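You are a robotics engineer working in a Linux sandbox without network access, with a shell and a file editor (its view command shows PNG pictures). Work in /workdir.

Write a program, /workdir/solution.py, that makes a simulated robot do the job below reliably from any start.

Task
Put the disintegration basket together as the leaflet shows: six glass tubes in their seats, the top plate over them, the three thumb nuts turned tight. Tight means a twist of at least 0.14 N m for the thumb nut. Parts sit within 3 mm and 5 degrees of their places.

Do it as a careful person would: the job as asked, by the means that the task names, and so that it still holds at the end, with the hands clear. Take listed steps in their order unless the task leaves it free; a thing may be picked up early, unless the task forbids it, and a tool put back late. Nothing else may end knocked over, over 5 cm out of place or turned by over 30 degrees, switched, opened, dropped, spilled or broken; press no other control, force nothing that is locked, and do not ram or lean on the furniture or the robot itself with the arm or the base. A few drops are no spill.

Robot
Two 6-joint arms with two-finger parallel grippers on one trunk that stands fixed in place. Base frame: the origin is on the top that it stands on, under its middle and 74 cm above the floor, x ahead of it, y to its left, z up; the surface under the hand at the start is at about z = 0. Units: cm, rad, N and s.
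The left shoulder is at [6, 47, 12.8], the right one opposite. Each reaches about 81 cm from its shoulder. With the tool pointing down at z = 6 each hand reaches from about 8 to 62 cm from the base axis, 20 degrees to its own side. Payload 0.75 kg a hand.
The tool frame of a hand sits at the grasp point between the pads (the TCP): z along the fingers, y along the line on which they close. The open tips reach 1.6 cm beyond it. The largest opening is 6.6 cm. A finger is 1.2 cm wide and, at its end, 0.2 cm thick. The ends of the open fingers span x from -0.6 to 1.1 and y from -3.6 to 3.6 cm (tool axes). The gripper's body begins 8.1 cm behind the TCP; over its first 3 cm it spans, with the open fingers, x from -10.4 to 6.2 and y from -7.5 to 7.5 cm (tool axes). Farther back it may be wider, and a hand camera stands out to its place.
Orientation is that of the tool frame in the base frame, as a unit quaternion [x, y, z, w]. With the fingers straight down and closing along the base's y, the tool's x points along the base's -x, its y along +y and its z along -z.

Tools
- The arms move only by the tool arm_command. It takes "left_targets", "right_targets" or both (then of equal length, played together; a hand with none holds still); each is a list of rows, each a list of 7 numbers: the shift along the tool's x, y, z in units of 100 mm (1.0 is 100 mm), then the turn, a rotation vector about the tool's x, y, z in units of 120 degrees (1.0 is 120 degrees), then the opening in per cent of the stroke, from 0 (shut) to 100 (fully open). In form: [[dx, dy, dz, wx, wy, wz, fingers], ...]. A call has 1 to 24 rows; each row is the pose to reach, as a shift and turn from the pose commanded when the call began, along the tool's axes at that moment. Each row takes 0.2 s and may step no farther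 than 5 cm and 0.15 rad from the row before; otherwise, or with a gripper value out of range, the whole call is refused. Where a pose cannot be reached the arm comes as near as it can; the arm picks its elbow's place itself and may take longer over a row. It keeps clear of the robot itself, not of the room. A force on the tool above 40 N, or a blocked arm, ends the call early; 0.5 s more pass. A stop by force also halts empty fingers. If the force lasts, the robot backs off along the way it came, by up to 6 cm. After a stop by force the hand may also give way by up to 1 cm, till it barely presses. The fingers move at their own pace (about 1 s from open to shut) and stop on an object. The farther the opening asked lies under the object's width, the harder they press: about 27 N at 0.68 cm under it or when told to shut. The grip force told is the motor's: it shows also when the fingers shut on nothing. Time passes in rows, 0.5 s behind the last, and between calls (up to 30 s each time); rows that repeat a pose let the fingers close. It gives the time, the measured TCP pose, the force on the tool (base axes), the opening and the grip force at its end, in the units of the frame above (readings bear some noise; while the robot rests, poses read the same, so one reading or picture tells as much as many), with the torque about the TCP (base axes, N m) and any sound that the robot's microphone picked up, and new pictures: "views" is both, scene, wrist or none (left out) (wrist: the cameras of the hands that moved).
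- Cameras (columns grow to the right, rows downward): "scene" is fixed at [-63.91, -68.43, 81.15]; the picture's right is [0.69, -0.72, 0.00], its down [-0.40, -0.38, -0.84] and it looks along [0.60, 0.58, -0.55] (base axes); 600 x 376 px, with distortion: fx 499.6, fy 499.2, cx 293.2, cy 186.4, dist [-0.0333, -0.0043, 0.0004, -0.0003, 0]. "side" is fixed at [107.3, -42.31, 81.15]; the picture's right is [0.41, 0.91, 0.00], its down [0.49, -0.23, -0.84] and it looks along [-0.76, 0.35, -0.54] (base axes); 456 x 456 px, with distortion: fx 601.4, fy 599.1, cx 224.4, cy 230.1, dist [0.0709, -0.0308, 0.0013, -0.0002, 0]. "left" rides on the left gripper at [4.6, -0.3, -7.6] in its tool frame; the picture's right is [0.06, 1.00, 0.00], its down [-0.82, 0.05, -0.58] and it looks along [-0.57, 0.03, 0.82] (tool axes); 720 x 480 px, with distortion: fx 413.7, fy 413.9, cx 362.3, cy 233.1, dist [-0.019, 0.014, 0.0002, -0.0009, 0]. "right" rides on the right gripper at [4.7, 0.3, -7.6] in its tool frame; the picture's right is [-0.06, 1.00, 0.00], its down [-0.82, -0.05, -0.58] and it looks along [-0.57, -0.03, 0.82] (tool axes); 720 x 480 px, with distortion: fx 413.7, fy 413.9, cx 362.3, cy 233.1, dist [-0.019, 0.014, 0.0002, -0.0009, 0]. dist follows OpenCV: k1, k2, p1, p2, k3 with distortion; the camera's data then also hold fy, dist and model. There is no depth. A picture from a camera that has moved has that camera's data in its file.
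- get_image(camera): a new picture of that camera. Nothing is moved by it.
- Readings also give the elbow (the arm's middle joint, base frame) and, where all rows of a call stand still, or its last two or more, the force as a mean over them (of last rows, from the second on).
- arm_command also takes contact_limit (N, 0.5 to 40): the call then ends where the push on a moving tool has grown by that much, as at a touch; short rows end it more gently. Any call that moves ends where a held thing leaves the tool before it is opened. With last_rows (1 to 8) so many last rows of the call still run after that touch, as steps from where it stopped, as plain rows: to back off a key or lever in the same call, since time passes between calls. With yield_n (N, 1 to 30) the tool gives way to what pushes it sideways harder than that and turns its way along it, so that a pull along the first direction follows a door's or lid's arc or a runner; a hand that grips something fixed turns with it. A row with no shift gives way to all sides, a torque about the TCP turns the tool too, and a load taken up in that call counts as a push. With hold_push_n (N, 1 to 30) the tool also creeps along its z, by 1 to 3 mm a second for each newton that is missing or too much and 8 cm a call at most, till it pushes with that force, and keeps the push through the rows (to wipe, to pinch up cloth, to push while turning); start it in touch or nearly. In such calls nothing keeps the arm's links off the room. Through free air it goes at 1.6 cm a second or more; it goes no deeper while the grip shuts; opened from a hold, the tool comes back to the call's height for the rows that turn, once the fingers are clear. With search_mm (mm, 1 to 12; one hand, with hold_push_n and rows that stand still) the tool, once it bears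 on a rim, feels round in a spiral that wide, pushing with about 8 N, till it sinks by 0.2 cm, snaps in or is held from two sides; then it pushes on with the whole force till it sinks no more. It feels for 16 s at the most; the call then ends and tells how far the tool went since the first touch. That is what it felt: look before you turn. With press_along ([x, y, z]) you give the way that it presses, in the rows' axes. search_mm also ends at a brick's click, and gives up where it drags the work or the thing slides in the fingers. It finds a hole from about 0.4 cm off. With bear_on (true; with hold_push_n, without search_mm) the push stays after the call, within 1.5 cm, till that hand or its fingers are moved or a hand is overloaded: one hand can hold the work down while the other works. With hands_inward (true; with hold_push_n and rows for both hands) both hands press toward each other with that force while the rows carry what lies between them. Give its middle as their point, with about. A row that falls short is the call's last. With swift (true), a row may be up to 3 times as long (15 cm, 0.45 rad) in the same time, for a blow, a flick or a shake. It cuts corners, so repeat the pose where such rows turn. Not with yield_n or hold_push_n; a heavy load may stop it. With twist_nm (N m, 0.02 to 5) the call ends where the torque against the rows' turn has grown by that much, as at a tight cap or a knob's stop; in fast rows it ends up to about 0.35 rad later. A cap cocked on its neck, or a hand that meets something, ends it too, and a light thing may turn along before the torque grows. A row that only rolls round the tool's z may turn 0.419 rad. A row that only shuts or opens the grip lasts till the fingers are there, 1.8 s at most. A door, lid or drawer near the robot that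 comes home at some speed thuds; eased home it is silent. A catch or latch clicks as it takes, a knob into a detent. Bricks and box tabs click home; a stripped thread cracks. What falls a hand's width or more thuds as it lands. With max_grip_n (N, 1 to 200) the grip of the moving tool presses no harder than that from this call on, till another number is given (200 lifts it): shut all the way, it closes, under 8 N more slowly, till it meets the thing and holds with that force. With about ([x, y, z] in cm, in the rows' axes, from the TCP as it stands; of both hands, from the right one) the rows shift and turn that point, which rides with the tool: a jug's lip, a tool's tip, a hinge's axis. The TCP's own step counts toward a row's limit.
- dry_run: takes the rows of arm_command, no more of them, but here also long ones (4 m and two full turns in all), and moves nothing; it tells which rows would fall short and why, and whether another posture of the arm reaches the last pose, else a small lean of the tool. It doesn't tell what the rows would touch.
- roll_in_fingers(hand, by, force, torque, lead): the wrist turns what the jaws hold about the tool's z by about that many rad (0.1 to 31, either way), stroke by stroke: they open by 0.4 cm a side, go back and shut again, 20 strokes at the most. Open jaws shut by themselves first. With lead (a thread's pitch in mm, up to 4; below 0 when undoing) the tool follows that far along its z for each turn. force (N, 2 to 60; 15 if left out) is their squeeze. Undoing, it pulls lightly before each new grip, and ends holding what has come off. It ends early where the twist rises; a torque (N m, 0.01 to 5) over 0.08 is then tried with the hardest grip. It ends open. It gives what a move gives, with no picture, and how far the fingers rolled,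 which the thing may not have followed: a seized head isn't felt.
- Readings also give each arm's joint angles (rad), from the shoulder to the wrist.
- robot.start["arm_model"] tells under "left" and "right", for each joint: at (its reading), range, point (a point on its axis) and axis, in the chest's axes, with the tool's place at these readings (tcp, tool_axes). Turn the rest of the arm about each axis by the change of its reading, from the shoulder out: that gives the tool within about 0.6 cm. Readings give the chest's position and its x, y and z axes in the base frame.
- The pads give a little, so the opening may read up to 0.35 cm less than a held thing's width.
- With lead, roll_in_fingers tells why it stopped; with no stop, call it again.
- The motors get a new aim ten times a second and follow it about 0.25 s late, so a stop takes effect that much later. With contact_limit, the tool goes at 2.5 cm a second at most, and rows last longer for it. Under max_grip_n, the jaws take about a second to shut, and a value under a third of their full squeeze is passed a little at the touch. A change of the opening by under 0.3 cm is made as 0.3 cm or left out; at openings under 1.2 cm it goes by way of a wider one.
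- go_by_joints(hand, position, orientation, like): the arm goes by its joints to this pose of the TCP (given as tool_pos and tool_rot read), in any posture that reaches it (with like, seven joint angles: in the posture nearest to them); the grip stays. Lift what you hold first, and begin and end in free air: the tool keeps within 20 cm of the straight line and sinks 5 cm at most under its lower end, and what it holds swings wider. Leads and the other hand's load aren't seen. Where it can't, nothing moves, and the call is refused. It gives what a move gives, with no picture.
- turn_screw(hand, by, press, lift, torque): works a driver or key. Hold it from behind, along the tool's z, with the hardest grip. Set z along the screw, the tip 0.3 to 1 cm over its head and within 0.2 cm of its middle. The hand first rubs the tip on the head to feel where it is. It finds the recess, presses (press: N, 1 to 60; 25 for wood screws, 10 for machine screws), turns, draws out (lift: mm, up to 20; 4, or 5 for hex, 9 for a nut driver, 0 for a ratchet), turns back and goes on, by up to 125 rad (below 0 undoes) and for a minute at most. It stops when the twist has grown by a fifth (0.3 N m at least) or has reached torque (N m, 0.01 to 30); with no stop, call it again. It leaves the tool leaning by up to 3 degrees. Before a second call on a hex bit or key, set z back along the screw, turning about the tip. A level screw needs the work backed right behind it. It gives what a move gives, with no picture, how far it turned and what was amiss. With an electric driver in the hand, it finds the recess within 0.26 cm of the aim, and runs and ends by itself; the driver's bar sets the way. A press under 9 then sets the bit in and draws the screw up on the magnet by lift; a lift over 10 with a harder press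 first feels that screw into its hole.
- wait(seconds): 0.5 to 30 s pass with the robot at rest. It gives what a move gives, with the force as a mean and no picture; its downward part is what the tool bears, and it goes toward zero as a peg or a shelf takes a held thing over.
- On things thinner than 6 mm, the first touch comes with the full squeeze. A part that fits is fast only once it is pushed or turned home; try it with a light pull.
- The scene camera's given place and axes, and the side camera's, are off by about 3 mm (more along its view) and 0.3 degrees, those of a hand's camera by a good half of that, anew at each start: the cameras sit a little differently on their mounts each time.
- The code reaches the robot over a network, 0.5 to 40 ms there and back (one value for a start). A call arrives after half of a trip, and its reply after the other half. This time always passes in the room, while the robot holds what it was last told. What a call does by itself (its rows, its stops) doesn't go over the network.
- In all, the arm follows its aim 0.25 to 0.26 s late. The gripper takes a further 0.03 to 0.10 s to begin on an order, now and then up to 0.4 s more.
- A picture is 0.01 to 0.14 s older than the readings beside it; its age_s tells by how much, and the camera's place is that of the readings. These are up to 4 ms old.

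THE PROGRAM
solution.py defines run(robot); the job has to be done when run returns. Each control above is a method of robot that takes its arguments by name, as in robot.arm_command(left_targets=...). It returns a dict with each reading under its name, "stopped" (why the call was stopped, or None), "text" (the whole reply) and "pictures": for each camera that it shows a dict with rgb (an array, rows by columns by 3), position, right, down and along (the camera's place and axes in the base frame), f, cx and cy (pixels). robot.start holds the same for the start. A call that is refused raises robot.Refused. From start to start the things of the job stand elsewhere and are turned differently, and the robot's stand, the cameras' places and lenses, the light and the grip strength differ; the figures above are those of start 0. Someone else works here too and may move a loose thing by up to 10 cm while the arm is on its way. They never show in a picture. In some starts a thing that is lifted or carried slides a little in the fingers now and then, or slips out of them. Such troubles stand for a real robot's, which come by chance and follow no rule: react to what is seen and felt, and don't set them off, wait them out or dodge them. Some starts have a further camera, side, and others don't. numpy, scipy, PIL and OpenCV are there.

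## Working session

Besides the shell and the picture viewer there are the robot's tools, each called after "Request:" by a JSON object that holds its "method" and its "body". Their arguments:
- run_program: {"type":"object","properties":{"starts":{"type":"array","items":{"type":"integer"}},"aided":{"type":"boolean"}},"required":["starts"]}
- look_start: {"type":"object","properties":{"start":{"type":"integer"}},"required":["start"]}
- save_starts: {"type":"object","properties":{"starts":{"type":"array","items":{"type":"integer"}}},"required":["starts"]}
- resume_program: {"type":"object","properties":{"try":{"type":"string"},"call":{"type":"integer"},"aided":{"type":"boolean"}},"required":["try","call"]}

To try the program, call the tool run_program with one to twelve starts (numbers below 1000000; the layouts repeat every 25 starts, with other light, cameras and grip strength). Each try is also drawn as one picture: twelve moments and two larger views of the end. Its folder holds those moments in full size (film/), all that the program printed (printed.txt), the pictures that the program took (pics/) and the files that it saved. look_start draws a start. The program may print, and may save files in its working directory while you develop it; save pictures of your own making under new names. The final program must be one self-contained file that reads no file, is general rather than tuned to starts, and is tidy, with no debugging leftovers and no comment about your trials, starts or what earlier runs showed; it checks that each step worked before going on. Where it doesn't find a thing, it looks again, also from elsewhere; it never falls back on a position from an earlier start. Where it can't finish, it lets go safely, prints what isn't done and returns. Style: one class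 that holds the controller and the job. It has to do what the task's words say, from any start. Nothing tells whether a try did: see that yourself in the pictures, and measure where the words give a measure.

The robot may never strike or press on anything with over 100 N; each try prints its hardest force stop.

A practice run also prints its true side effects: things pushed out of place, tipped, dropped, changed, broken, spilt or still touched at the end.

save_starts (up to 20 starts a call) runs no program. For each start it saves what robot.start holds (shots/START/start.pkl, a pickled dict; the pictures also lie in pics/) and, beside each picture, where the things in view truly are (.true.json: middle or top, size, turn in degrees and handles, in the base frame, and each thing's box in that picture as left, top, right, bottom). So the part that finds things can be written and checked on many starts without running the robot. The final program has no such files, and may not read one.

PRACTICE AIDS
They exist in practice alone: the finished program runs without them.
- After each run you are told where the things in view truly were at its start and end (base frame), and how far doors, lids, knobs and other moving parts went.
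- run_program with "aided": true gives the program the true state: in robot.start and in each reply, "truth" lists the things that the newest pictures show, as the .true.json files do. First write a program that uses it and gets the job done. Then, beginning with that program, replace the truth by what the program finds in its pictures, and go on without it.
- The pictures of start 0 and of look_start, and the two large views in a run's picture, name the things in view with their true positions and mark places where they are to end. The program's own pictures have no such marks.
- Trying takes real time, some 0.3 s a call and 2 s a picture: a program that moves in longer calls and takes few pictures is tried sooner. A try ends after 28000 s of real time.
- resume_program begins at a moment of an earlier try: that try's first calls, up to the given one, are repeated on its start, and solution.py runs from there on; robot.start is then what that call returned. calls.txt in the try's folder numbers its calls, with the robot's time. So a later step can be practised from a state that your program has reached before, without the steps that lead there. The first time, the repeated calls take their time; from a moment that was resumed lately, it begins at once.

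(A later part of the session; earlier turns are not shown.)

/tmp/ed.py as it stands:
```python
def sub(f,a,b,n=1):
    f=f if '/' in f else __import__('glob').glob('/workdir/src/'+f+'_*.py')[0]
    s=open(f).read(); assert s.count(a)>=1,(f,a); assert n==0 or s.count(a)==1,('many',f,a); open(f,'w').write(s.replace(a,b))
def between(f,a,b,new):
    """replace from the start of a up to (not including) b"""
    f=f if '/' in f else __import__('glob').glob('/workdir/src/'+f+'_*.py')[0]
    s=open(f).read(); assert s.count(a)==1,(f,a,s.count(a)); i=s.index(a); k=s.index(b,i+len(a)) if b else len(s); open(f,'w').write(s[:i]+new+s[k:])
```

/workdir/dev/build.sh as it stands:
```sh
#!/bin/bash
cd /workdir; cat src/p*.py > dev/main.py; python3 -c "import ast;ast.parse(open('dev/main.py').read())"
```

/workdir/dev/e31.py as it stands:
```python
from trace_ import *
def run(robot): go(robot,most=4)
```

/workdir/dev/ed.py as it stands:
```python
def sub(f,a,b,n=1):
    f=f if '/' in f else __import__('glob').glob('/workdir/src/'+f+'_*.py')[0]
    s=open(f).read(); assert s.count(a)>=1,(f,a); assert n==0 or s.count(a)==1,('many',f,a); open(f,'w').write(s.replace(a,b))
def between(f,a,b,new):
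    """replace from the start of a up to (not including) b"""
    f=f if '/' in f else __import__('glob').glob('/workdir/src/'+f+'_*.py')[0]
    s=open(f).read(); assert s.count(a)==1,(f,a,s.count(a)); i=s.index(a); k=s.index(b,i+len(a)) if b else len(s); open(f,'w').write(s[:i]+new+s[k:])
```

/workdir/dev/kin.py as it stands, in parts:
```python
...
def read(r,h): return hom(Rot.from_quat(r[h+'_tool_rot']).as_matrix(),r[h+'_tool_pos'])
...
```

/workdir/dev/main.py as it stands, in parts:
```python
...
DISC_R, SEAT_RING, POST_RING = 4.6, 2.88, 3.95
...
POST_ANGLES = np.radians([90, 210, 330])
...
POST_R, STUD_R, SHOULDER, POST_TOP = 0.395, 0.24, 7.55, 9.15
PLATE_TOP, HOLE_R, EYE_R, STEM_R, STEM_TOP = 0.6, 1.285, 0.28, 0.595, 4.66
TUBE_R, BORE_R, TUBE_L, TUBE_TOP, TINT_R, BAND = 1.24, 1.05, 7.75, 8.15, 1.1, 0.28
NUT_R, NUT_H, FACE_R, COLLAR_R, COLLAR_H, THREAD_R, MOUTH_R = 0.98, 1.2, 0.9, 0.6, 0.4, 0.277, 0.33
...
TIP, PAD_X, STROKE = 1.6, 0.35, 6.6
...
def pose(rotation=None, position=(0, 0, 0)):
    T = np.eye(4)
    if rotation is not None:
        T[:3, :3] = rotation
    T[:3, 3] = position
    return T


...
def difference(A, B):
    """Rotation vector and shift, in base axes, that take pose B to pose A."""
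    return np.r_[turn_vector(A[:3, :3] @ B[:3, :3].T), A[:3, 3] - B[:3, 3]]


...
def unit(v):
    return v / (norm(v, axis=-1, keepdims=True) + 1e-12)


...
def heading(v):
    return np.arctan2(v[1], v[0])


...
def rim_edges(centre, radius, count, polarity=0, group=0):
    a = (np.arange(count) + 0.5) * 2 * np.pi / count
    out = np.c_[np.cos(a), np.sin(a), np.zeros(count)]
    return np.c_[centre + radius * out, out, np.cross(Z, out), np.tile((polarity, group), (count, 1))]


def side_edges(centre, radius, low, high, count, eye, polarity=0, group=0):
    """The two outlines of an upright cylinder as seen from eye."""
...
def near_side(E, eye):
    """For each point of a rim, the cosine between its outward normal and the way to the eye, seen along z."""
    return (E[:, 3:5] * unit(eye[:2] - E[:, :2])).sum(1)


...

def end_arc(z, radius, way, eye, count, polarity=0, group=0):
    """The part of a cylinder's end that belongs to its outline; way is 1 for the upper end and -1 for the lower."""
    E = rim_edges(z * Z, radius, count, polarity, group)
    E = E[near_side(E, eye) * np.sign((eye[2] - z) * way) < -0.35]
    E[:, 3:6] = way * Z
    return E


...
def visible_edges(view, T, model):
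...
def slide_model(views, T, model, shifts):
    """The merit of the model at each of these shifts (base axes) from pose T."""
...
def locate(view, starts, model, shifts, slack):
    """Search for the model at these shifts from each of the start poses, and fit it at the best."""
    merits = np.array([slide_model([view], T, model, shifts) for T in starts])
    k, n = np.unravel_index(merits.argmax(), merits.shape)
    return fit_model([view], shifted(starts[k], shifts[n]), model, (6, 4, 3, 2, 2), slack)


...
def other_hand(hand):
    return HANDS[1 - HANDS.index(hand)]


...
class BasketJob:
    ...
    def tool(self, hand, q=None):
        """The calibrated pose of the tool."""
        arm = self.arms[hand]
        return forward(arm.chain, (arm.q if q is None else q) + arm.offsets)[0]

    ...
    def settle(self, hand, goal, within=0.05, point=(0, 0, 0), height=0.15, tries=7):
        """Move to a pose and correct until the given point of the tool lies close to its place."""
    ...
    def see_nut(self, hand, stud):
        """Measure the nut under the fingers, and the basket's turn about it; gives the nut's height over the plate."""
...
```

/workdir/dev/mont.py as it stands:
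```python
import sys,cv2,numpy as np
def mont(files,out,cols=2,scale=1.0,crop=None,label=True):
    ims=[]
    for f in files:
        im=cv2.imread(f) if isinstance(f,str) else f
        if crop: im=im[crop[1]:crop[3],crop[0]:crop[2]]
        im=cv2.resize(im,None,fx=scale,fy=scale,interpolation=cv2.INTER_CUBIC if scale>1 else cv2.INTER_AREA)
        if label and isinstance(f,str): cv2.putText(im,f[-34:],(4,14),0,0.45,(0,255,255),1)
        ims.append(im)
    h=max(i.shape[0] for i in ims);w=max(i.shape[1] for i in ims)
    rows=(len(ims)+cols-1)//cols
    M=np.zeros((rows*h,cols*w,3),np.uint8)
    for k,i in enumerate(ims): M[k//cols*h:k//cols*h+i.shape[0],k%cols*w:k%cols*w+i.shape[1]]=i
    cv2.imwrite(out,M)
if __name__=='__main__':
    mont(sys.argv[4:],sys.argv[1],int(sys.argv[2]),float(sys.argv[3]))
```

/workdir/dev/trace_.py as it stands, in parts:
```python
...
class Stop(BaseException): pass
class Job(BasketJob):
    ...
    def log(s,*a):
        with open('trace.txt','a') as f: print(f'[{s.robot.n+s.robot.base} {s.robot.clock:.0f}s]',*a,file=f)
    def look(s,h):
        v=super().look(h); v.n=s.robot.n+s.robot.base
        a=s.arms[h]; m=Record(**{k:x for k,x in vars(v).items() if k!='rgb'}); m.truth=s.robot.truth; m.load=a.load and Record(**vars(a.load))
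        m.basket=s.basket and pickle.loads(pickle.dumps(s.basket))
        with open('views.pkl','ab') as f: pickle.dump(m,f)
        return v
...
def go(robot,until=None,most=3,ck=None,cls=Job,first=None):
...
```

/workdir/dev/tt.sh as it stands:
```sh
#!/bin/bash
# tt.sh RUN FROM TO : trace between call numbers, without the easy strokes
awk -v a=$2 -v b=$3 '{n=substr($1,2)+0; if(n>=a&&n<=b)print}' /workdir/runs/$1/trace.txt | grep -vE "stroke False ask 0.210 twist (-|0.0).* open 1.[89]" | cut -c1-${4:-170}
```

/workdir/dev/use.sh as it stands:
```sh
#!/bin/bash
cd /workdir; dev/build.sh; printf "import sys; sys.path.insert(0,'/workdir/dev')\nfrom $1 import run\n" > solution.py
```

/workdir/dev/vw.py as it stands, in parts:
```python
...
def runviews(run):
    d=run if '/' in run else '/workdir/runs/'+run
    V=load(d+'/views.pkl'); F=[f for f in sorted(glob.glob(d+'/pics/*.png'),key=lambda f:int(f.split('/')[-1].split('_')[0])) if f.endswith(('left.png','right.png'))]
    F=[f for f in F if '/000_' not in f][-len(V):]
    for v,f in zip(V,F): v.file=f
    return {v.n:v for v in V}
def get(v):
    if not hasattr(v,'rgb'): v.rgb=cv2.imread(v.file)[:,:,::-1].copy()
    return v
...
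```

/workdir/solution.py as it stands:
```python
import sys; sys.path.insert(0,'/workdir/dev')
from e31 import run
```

```bash
cd /workdir/dev && cat d33.py; python d33.py 042_start11 728 741 right; python vw.py 042_start11 729 736 741 650 raw;  ./tt.sh 042_start7 975 1022 190 | grep -v "grip .* 2.80" | cut -c1-150 | tail; ./tt.sh 042_start23 820 874 190 | grep -v "grip .* 2.80" | cut -c1-150 | tail
```

```text
from at import *
import sys
run=sys.argv[1]; a,b=int(sys.argv[2]),int(sys.argv[3]); h=sys.argv[4]
j=job_at(run,a); L=log(run)
for n in range(a,b+1):
    name,k,r=L[n][:3]
    if h+'_tool_pos' not in r: print(n,name); continue
    j.note(r); T=j.tool(h)
    print(n,name,len(k.get(h+'_targets',[])),T[:3,3],'z',T[:3,2],'x',T[:3,0],'q',j.arms[h].q,'F',j.arms[h].force,'o',r[h+'_opening'],(r.get('stopped') or '')[:40], 'REACH' if 'reach' in r['text'] else '')
728 arm_command 5 [21.62 -2.93 10.24] z [-0.    0.01 -1.  ] x [-1. -0.  0.] q [1.23 0.42 1.41 0.   1.29 1.29] F [ 0.5  2.8 -0.9] o 2.78  
729 get_image
730 arm_command 2 [21.62 -3.08 10.18] z [-0. -0. -1.] x [-1.   -0.02  0.  ] q [ 1.23  0.42  1.41 -0.    1.3   1.28] F [ -4.2 -13.2  -2.2] o 2.78  
731 arm_command 1 [21.63 -3.09 10.18] z [-0. -0. -1.] x [-1.   -0.02  0.  ] q [ 1.23  0.42  1.41 -0.    1.3   1.28] F [-0.2  0.3 -1.5] o 2.78  
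732 arm_command 7 [21.55 -2.99 10.17] z [-0.  0. -1.] x [-0.64  0.77  0.  ] q [ 1.23  0.42  1.41 -0.    1.29  2.17] F [0.  2.3 1.3] o 1.8  
733 arm_command 4 [21.57 -3.01 10.19] z [-0.  0. -1.] x [-1.   -0.01  0.  ] q [ 1.23  0.42  1.41 -0.    1.3   1.28] F [ 0.8 -0.4 -2.6] o 2.8  
734 arm_command 7 [21.05 -2.89 10.17] z [-0.01  0.   -1.  ] x [-0.65  0.76  0.  ] q [1.24 0.42 1.41 0.   1.3  2.16] F [-1.2  1.4 -0.7] o 1.82  
735 arm_command 4 [21.46 -2.98 10.23] z [-0.  0. -1.] x [-1.   -0.01  0.  ] q [1.23 0.42 1.41 0.   1.3  1.28] F [-0.3 -2.1 -3. ] o 2.82  
736 get_image
737 arm_command 0 [21.47 -2.97 10.24] z [-0.  0. -1.] x [-1.   -0.02  0.  ] q [1.23 0.42 1.41 0.   1.3  1.28] F [-0.3 -0.9 -2.5] o 2.82  
738 arm_command 1 [21.47 -2.97 10.25] z [-0.  0. -1.] x [-1.   -0.02  0.  ] q [1.23 0.42 1.41 0.   1.3  1.28] F [-0.6  0.  -1.4] o 2.82  
739 arm_command 7 [20.53 -2.63 10.24] z [-0.01  0.01 -1.  ] x [-0.67  0.74  0.01] q [1.25 0.42 1.41 0.01 1.3  2.15] F [-1.8  3.1  0.6] o 1.82  
740 arm_command 4 [21.51 -2.97 10.26] z [-0.    0.01 -1.  ] x [-1. -0.  0.] q [1.23 0.42 1.41 0.   1.3  1.29] F [-0.4 -1.8 -3.1] o 2.84  
741 get_image
[996 1356s]   nut height 0.11 yaw -127 (([21.7, -0.4, 8.8], -63.0, 0), [([18.6, 2.0, 4.6], -127.0)])
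[1001 1363s]   stroke hard ask 0.200 angle 0.9 twist 0.170 open 1.86 
[1002 1363s]   nut height 0.09 yaw -131 (([21.5, -0.5, 8.8], -99.0, 0), [([18.5, 2.1, 4.6], -131.0)])
[1008 1371s]   stroke hard ask 0.200 angle 0.9 twist 0.170 open 1.83 
[1009 1371s]   nut height 0.12 yaw -135 (([20.7, -0.2, 8.8], -103.0, 0), [([17.8, 2.6, 4.6], -134.0)])
[1013 1378s]   stroke hard ask 0.200 angle 0.9 twist 0.130 open 1.83 
[1014 1378s]   nut height 0.11 yaw -137 (([20.3, -0.1, 8.8], -114.0, 0), [([17.6, 2.7, 4.6], -137.0)])
[1021 1386s]   stroke slipped ask 0.185 angle 0.9 twist -0.040 open 0.0 stopped in row 5 (right hand): the held thing left the tool; the comma
[1022 1386s] TROUBLE a nut is not seen on its stud ['tighten:2077', 'screw:2121', 'see_nut:2029']
[1022 1386s]  recover
[845 1186s]   stroke hard ask 0.200 angle 0.9 twist 0.150 open 1.82 
[846 1186s]   nut height 0.04 yaw 103 (([20.3, -2.7, 8.8], 96.0, 0), [([17.6, 0.1, 4.6], 103.0)])
[849 1191s]   stroke hard ask 0.200 angle 0.9 twist 0.170 open 1.86 
[850 1191s]   nut height 0.06 yaw 97 (([19.9, -2.5, 8.8], 67.0, 0), [([17.5, 0.6, 4.6], 98.0)])
[855 1198s]   stroke slipped ask 0.185 angle 0.9 twist -0.010 open 0.0 stopped in row 4 (right hand): the held thing left the tool; the comma
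[856 1198s]   nut height -0.04 yaw 95 (([18.7, -1.9, 8.8], 64.0, 0), [([16.4, 1.4, 4.6], 95.0)])
[864 1209s]   stroke hard ask 0.170 angle 0.9 twist 0.130 open 1.89 
[865 1209s]   nut height 0.04 yaw 81 (([17.7, -1.8, 8.8], 44.0, 0), [([16.3, 1.9, 4.6], 82.0)])
[873 1221s]   stroke slipped ask 0.170 angle 0.9 twist 0.060 open 0.0 
[874 1221s] TROUBLE a nut is not seen on its stud ['tighten:2077', 'screw:2121', 'see_nut:2029']
```

View /workdir/v/a.png

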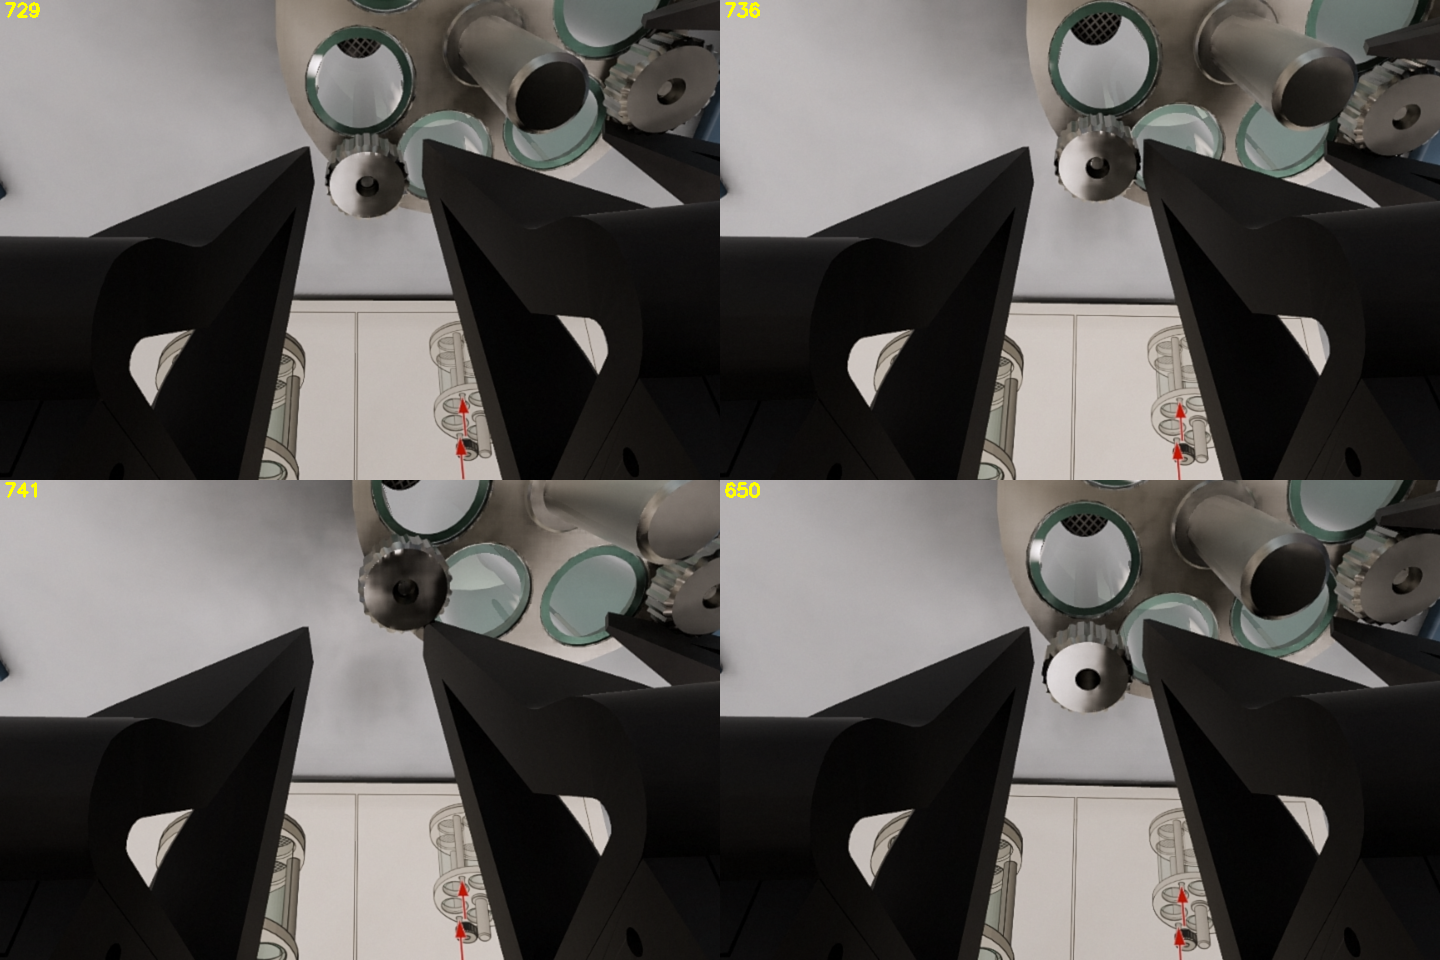

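```bash
cd /workdir/dev && ls ../runs/042_start12/ck_* | sort -t_ -k3 -n | tr '\n' ' '; grep STEP ../runs/042_start12/trace.txt | tail -7; cat > e32.py <<'E'
from trace_ import *
class J(Job):
    def make_fork(s,stud,plan):
        h=other_hand(plan.hand); s.log('FORK',h,plan.second,plan.fork[:3,3],plan.fork[:3,2])
        s.look(h)
        s.settle(h, plan.fork @ pose(None, -3.3 * Z), 0.2, (0, 0, TIP)); s.look(h)
        s.settle(h, plan.fork, 0.2, (0, 0, TIP)); s.look(h); s.see_nut(plan.hand,stud)
        raise Stop()
def run(robot): go(robot,most=0,ck=open('/workdir/dev/ck.txt').read().strip(),cls=J)
E
./use.sh e32; grep -n "shift_basket\|tighten" ../runs/042_start12/trace.txt | head -4
```

```text
../runs/042_start12/ck_82.pkl ../runs/042_start12/ck_108.pkl ../runs/042_start12/ck_140.pkl ../runs/042_start12/ck_172.pkl ../runs/042_start12/ck_210.pkl ../runs/042_start12/ck_251.pkl ../runs/042_start12/ck_275.pkl ../runs/042_start12/ck_318.pkl ../runs/042_start12/ck_347.pkl ../runs/042_start12/ck_386.pkl ../runs/042_start12/ck_421.pkl ../runs/042_start12/ck_449.pkl ../runs/042_start12/ck_665.pkl ../runs/042_start12/ck_738.pkl ../runs/042_start12/ck_825.pkl ../runs/042_start12/ck_928.pkl ../runs/042_start12/ck_1049.pkl [421 516s] STEP 11 [0, 1, 2, 3, 4, 5] True set() set() cpu 35
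[449 544s] STEP 12 [0, 1, 2, 3, 4, 5] True {1} set() cpu 36
[665 855s] STEP 13 [0, 1, 2, 3, 4, 5] True {1} set() cpu 49
[738 957s] STEP 14 [0, 1, 2, 3, 4, 5] True {1} set() cpu 55
[825 1072s] STEP 15 [0, 1, 2, 3, 4, 5] True {1} set() cpu 61
[928 1216s] STEP 16 [0, 1, 2, 3, 4, 5] True {1} set() cpu 68
[1049 1402s] STEP 17 [0, 1, 2, 3, 4, 5] True {1} {1} cpu 79
4:[82 99s]  shift_basket
169:[449 544s]  tighten
170:[449 544s]  shift_basket
193:[606 771s] TROUBLE a nut does not come tight ['tighten:2077', 'screw:2124']
```

```bash
cd /workdir/dev && echo /workdir/runs/042_start12/ck_449.pkl > ck.txt; sed -n 447,452p ../runs/042_start12/calls.txt | cut -c1-120
```

```text
447 542.2 s arm_command
448 544.4 s arm_command
449 544.4 s get_image
450 550.6 s arm_command
451 554.5 s arm_command
452 554.5 s get_image
```

Request:
{"method": "resume_program", "body": {"try": "runs/042_start12", "call": 449, "aided": true}}

```text
start 12: the program ran to its end; ended at 620 s after 52 calls; force stops 0; side effects: none; picture: runs/043_start12/film.png
truly, at the start (base frame, cm): basket frame middle [14.7, -4.6, 4.6], turned -72.0 degrees; basket tube middle [9.1, 25.3, 3.9], turned 177.0 degrees; basket tube middle [8.3, 17.0, 1.3], turned 94.0 degrees; basket tube middle [23.8, 7.6, 3.9], turned 75.0 degrees; basket tube middle [14.3, 20.4, 4.7], turned -43.0 degrees; basket tube middle [23.6, 18.5, 4.7], turned -90.0 degrees; basket tube middle [18.8, 32.7, 1.2], turned 0.0 degrees; basket top plate middle [12.6, -28.9, 3.1], turned 127.0 degrees; thumb nut middle [17.6, -39.9, 1.4], turned 121.0 degrees; thumb nut middle [23.4, -28.0, 1.4], turned 55.0 degrees; thumb nut middle [26.8, -36.8, 1.4], turned 174.0 degrees; basket leaflet middle [47.9, -12.6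, 13.3], turned -71.0 degrees; top plate holder middle [20.6, -31.3, 0.4], turned -72.0 degrees; basket tube holder middle [20.0, 18.5, 1.0], turned -90.0 degrees
truly, at the end (base frame, cm): basket frame middle [18.9, -0.8, 4.6], turned -5.0 degrees; basket tube middle [17.3, -3.1, 4.3], turned -54.0 degrees; basket tube middle [16.0, -0.5, 4.3], turned -112.0 degrees; basket tube middle [20.6, 1.6, 4.3], turned 133.0 degrees; basket tube middle [20.1, -3.4, 4.3], turned -109.0 degrees; basket tube middle [21.8, -1.1, 4.3], turned -114.0 degrees; basket tube middle [17.7, 1.8, 4.3], turned -3.0 degrees; basket top plate middle [18.9, -0.8, 9.9], turned -125.0 degrees; thumb nut middle [17.6, -39.9, 1.4], turned 121.0 degrees; thumb nut middle [22.2, -3.1, 9.3], turned 154.0 degrees; thumb nut middle [26.8, -36.8, 1.4], turned 174.0 degrees; basket tube holder middle [20.0, 18.5, 1.0], turned -90.0 degrees; basket leaflet middle [47.9, -12.6, 13.3], turned -71.0 degrees; top plate holder middle [20.6, -31.3, 0.4], turned -72.0 degrees
END (6, True, {1}, set()) troubles 0 calls 52 sim 620 real 77 cpu 5
```

```bash
cd /workdir/dev; tail -5 ../runs/043_start12/trace.txt; python - <<'E'
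from vw import *
V=runviews('043_start12'); N=sorted(V)[-4:]; print(N,[V[n].hand for n in N])
import subprocess; subprocess.run(['python','vw.py','043_start12',*map(str,N)])
E
```

```text
[476 591s]   see basket [17.97 -0.49 -0.06] d [-0.08 -0.02  0.02 -0.07] 0.89/280 err [-0.93  0.31 -0.09] t0
[479 598s]   nut height 0.52 yaw 116 (([22.2, -3.1, 9.3], 154.0, 0), [([18.9, -0.8, 4.6], -5.0)])
[481 600s]   nut height 0.48 yaw 116 (([22.2, -3.1, 9.3], 154.0, 0), [([18.9, -0.8, 4.6], -5.0)])
[489 611s] FORK left 2 [17.91  3.82  9.86] [ 0.58 -0.69 -0.44]
[501 620s]   nut height 0.49 yaw 116 (([22.2, -3.1, 9.3], 154.0, 0), [([18.9, -0.8, 4.6], -5.0)])
[490, 496, 500, 501] ['left', 'left', 'left', 'right']
```

View /workdir/v/a.png

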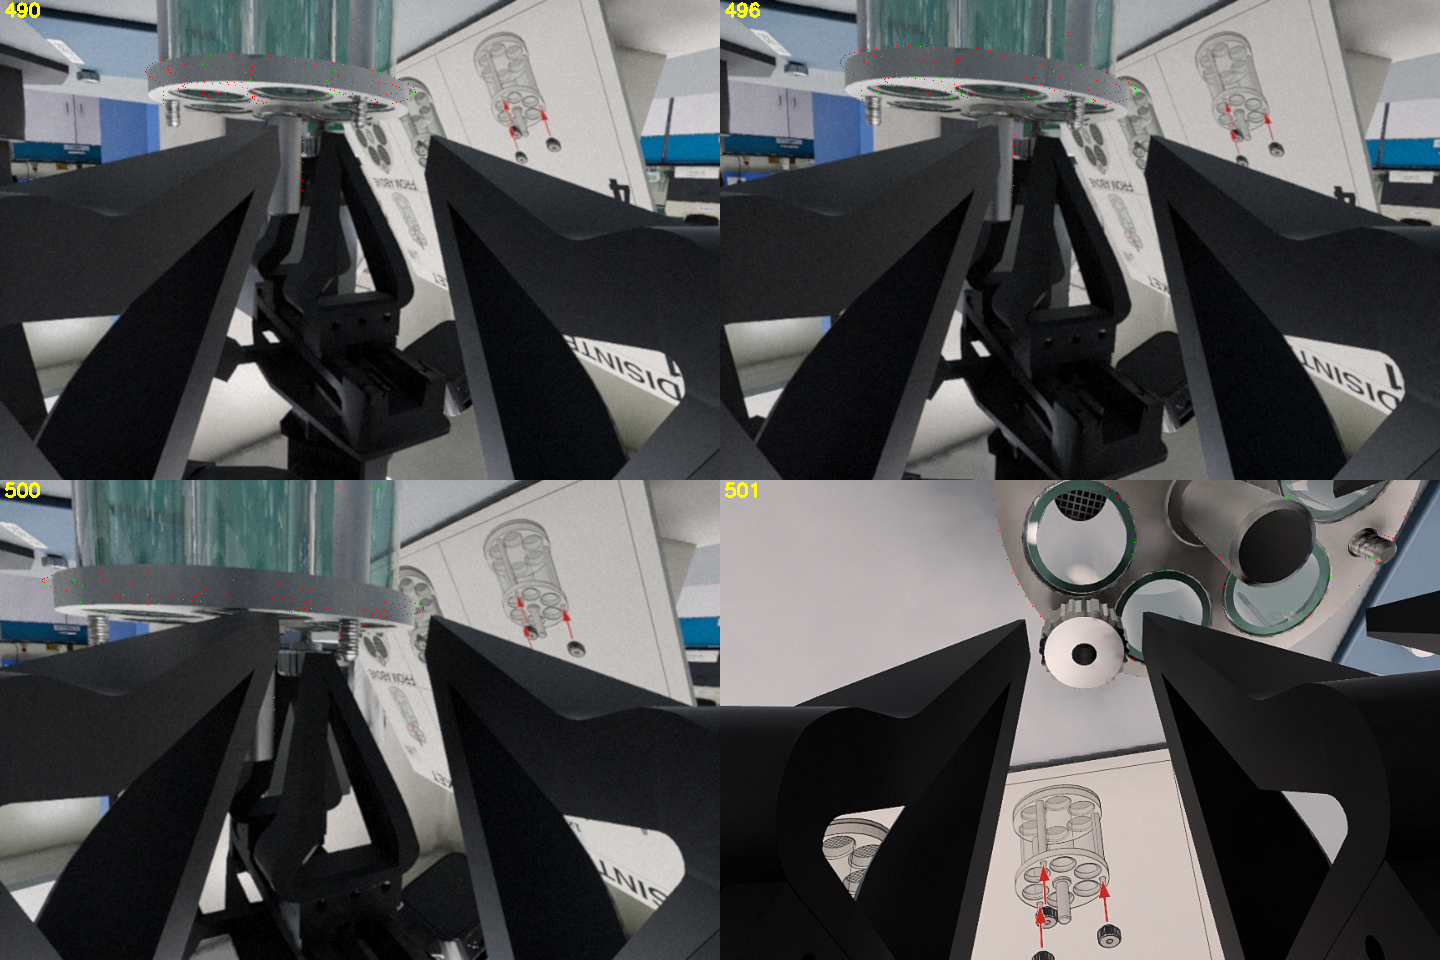

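```bash
cd /workdir/dev && cat > ed1.py <<'E'
from ed import *
sub('p3','''def end_arc(z,''','''def flank_edges(eye, basket):
    """The top of the basket as it shows from beside the plate. Groups: 0 the plate's rims, 1 its sides, 2 stem, 3 studs and nuts."""
    upper, lower = rim_edges(TUBE_TOP * Z, DISC_R, 90), rim_edges(SHOULDER * Z, DISC_R, 90)
    rows = [upper[near_side(upper, eye) > 0.3], lower[near_side(lower, eye) > 0.3],
            side_edges(0 * Z, DISC_R, SHOULDER + 0.1, TUBE_TOP - 0.1, 6, eye, 0, 1),
            side_edges(0 * Z, STEM_R, TUBE_TOP + 0.7, SHOULDER + STEM_TOP - 0.3, 10, eye, 0, 2)]
    for stud, post in enumerate(polar(a, POST_RING) for a in POST_ANGLES):
        if post @ unit(eye * (1, 1, 0)) > -2.5:
            radius, low = (NUT_R, TUBE_TOP + COLLAR_H) if stud in basket.nuts else (STUD_R, TUBE_TOP)
            rows.append(side_edges(post, radius, low + 0.15, POST_TOP - 0.05, 6, eye, 0, 3))
    return np.vstack(rows)


def end_arc(z,''')
E
python ed1.py; ./build.sh; cat > d47.py <<'E'
from at import *
from vw import *
import mont,sys,time
run=sys.argv[1]; V=runviews(run); ims=[]
for n in sys.argv[2:]:
    v=get(V[int(n)]); b=v.basket; m=lambda e:flank_edges(e,b); t=time.time()
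    way=polar(heading(v.tool[:3,2])); 
    shifts=np.array([a*way+c*np.cross(Z,way)+d*Z for a in np.arange(-1.2,1.21,.3) for c in np.arange(-1.4,1.41,.07) for d in np.arange(-1,1.01,.07)])
    M=slide_model([v],b.pose,m,shifts); k=M.argmax()
    f=locate(v,[b.pose],m,shifts,(.01,.01,.02,.3,.3,.3))
    d=(f.pose-b.pose)[:3,3]; far=norm(shifts-shifts[k],axis=1)>.5
    print(n,'merit %.2f second %.2f'%(M[k],M[far].max()),'score %.2f/%d'%(f.score,f.count),f.groups,'shift',np.array([d@way,d@np.cross(Z,way),d[2]]),'turn',difference(f.pose,b.pose)[:3]*57,'%.2fs'%(time.time()-t))
    im=v.rgb[:,:,::-1].copy(); 
    M_,E,px,nn=visible_edges(v,f.pose,m)
    for p in px: cv2.circle(im,tuple(np.rint(p).astype(int)),1,(0,0,255),-1)
    ims.append(im)
mont.mont(ims,'/workdir/v/a.png',2,1.0)
E
python d47.py 043_start12 490 496 500
```

```text
490 merit 0.50 second 0.49 score 0.58/99 {0: np.float64(0.5357142857142857), 1: np.float64(0.6666666666666666), 2: np.float64(0.5), 3: np.float64(0.6666666666666666)} shift [-0.1   0.08  0.69] turn [-0.32  0.01 -0.33] 0.47s
496 merit 0.47 second 0.44 score 0.73/100 {0: np.float64(0.6071428571428571), 1: np.float64(0.75), 2: np.float64(1.0), 3: np.float64(0.9090909090909091)} shift [ 0.45 -0.15  0.63] turn [-0.55 -0.03 -0.22] 0.40s
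500 merit 0.39 second 0.33 score 0.51/76 {0: np.float64(0.41304347826086957), 1: np.float64(0.5833333333333334), 2: np.float64(1.0), 3: np.float64(0.5833333333333334)} shift [-0.04  0.02  0.49] turn [ 0.03 -0.23  0.49] 0.37s
```

```bash
cd /workdir; wc -l src/*.py; cat dev/use.sh; cat solution.py
```

```text
   202 src/p1_geometry.py
   118 src/p2_space.py
   396 src/p3_vision.py
   279 src/p4_finding.py
    54 src/p4z_grips.py
   372 src/p5_control.py
   227 src/p6_seeing.py
   231 src/p7_handling.py
   320 src/p8_job.py
  2199 total
#!/bin/bash
cd /workdir; dev/build.sh; printf "import sys; sys.path.insert(0,'/workdir/dev')\nfrom $1 import run\n" > solution.py
import sys; sys.path.insert(0,'/workdir/dev')
from e32 import run
```

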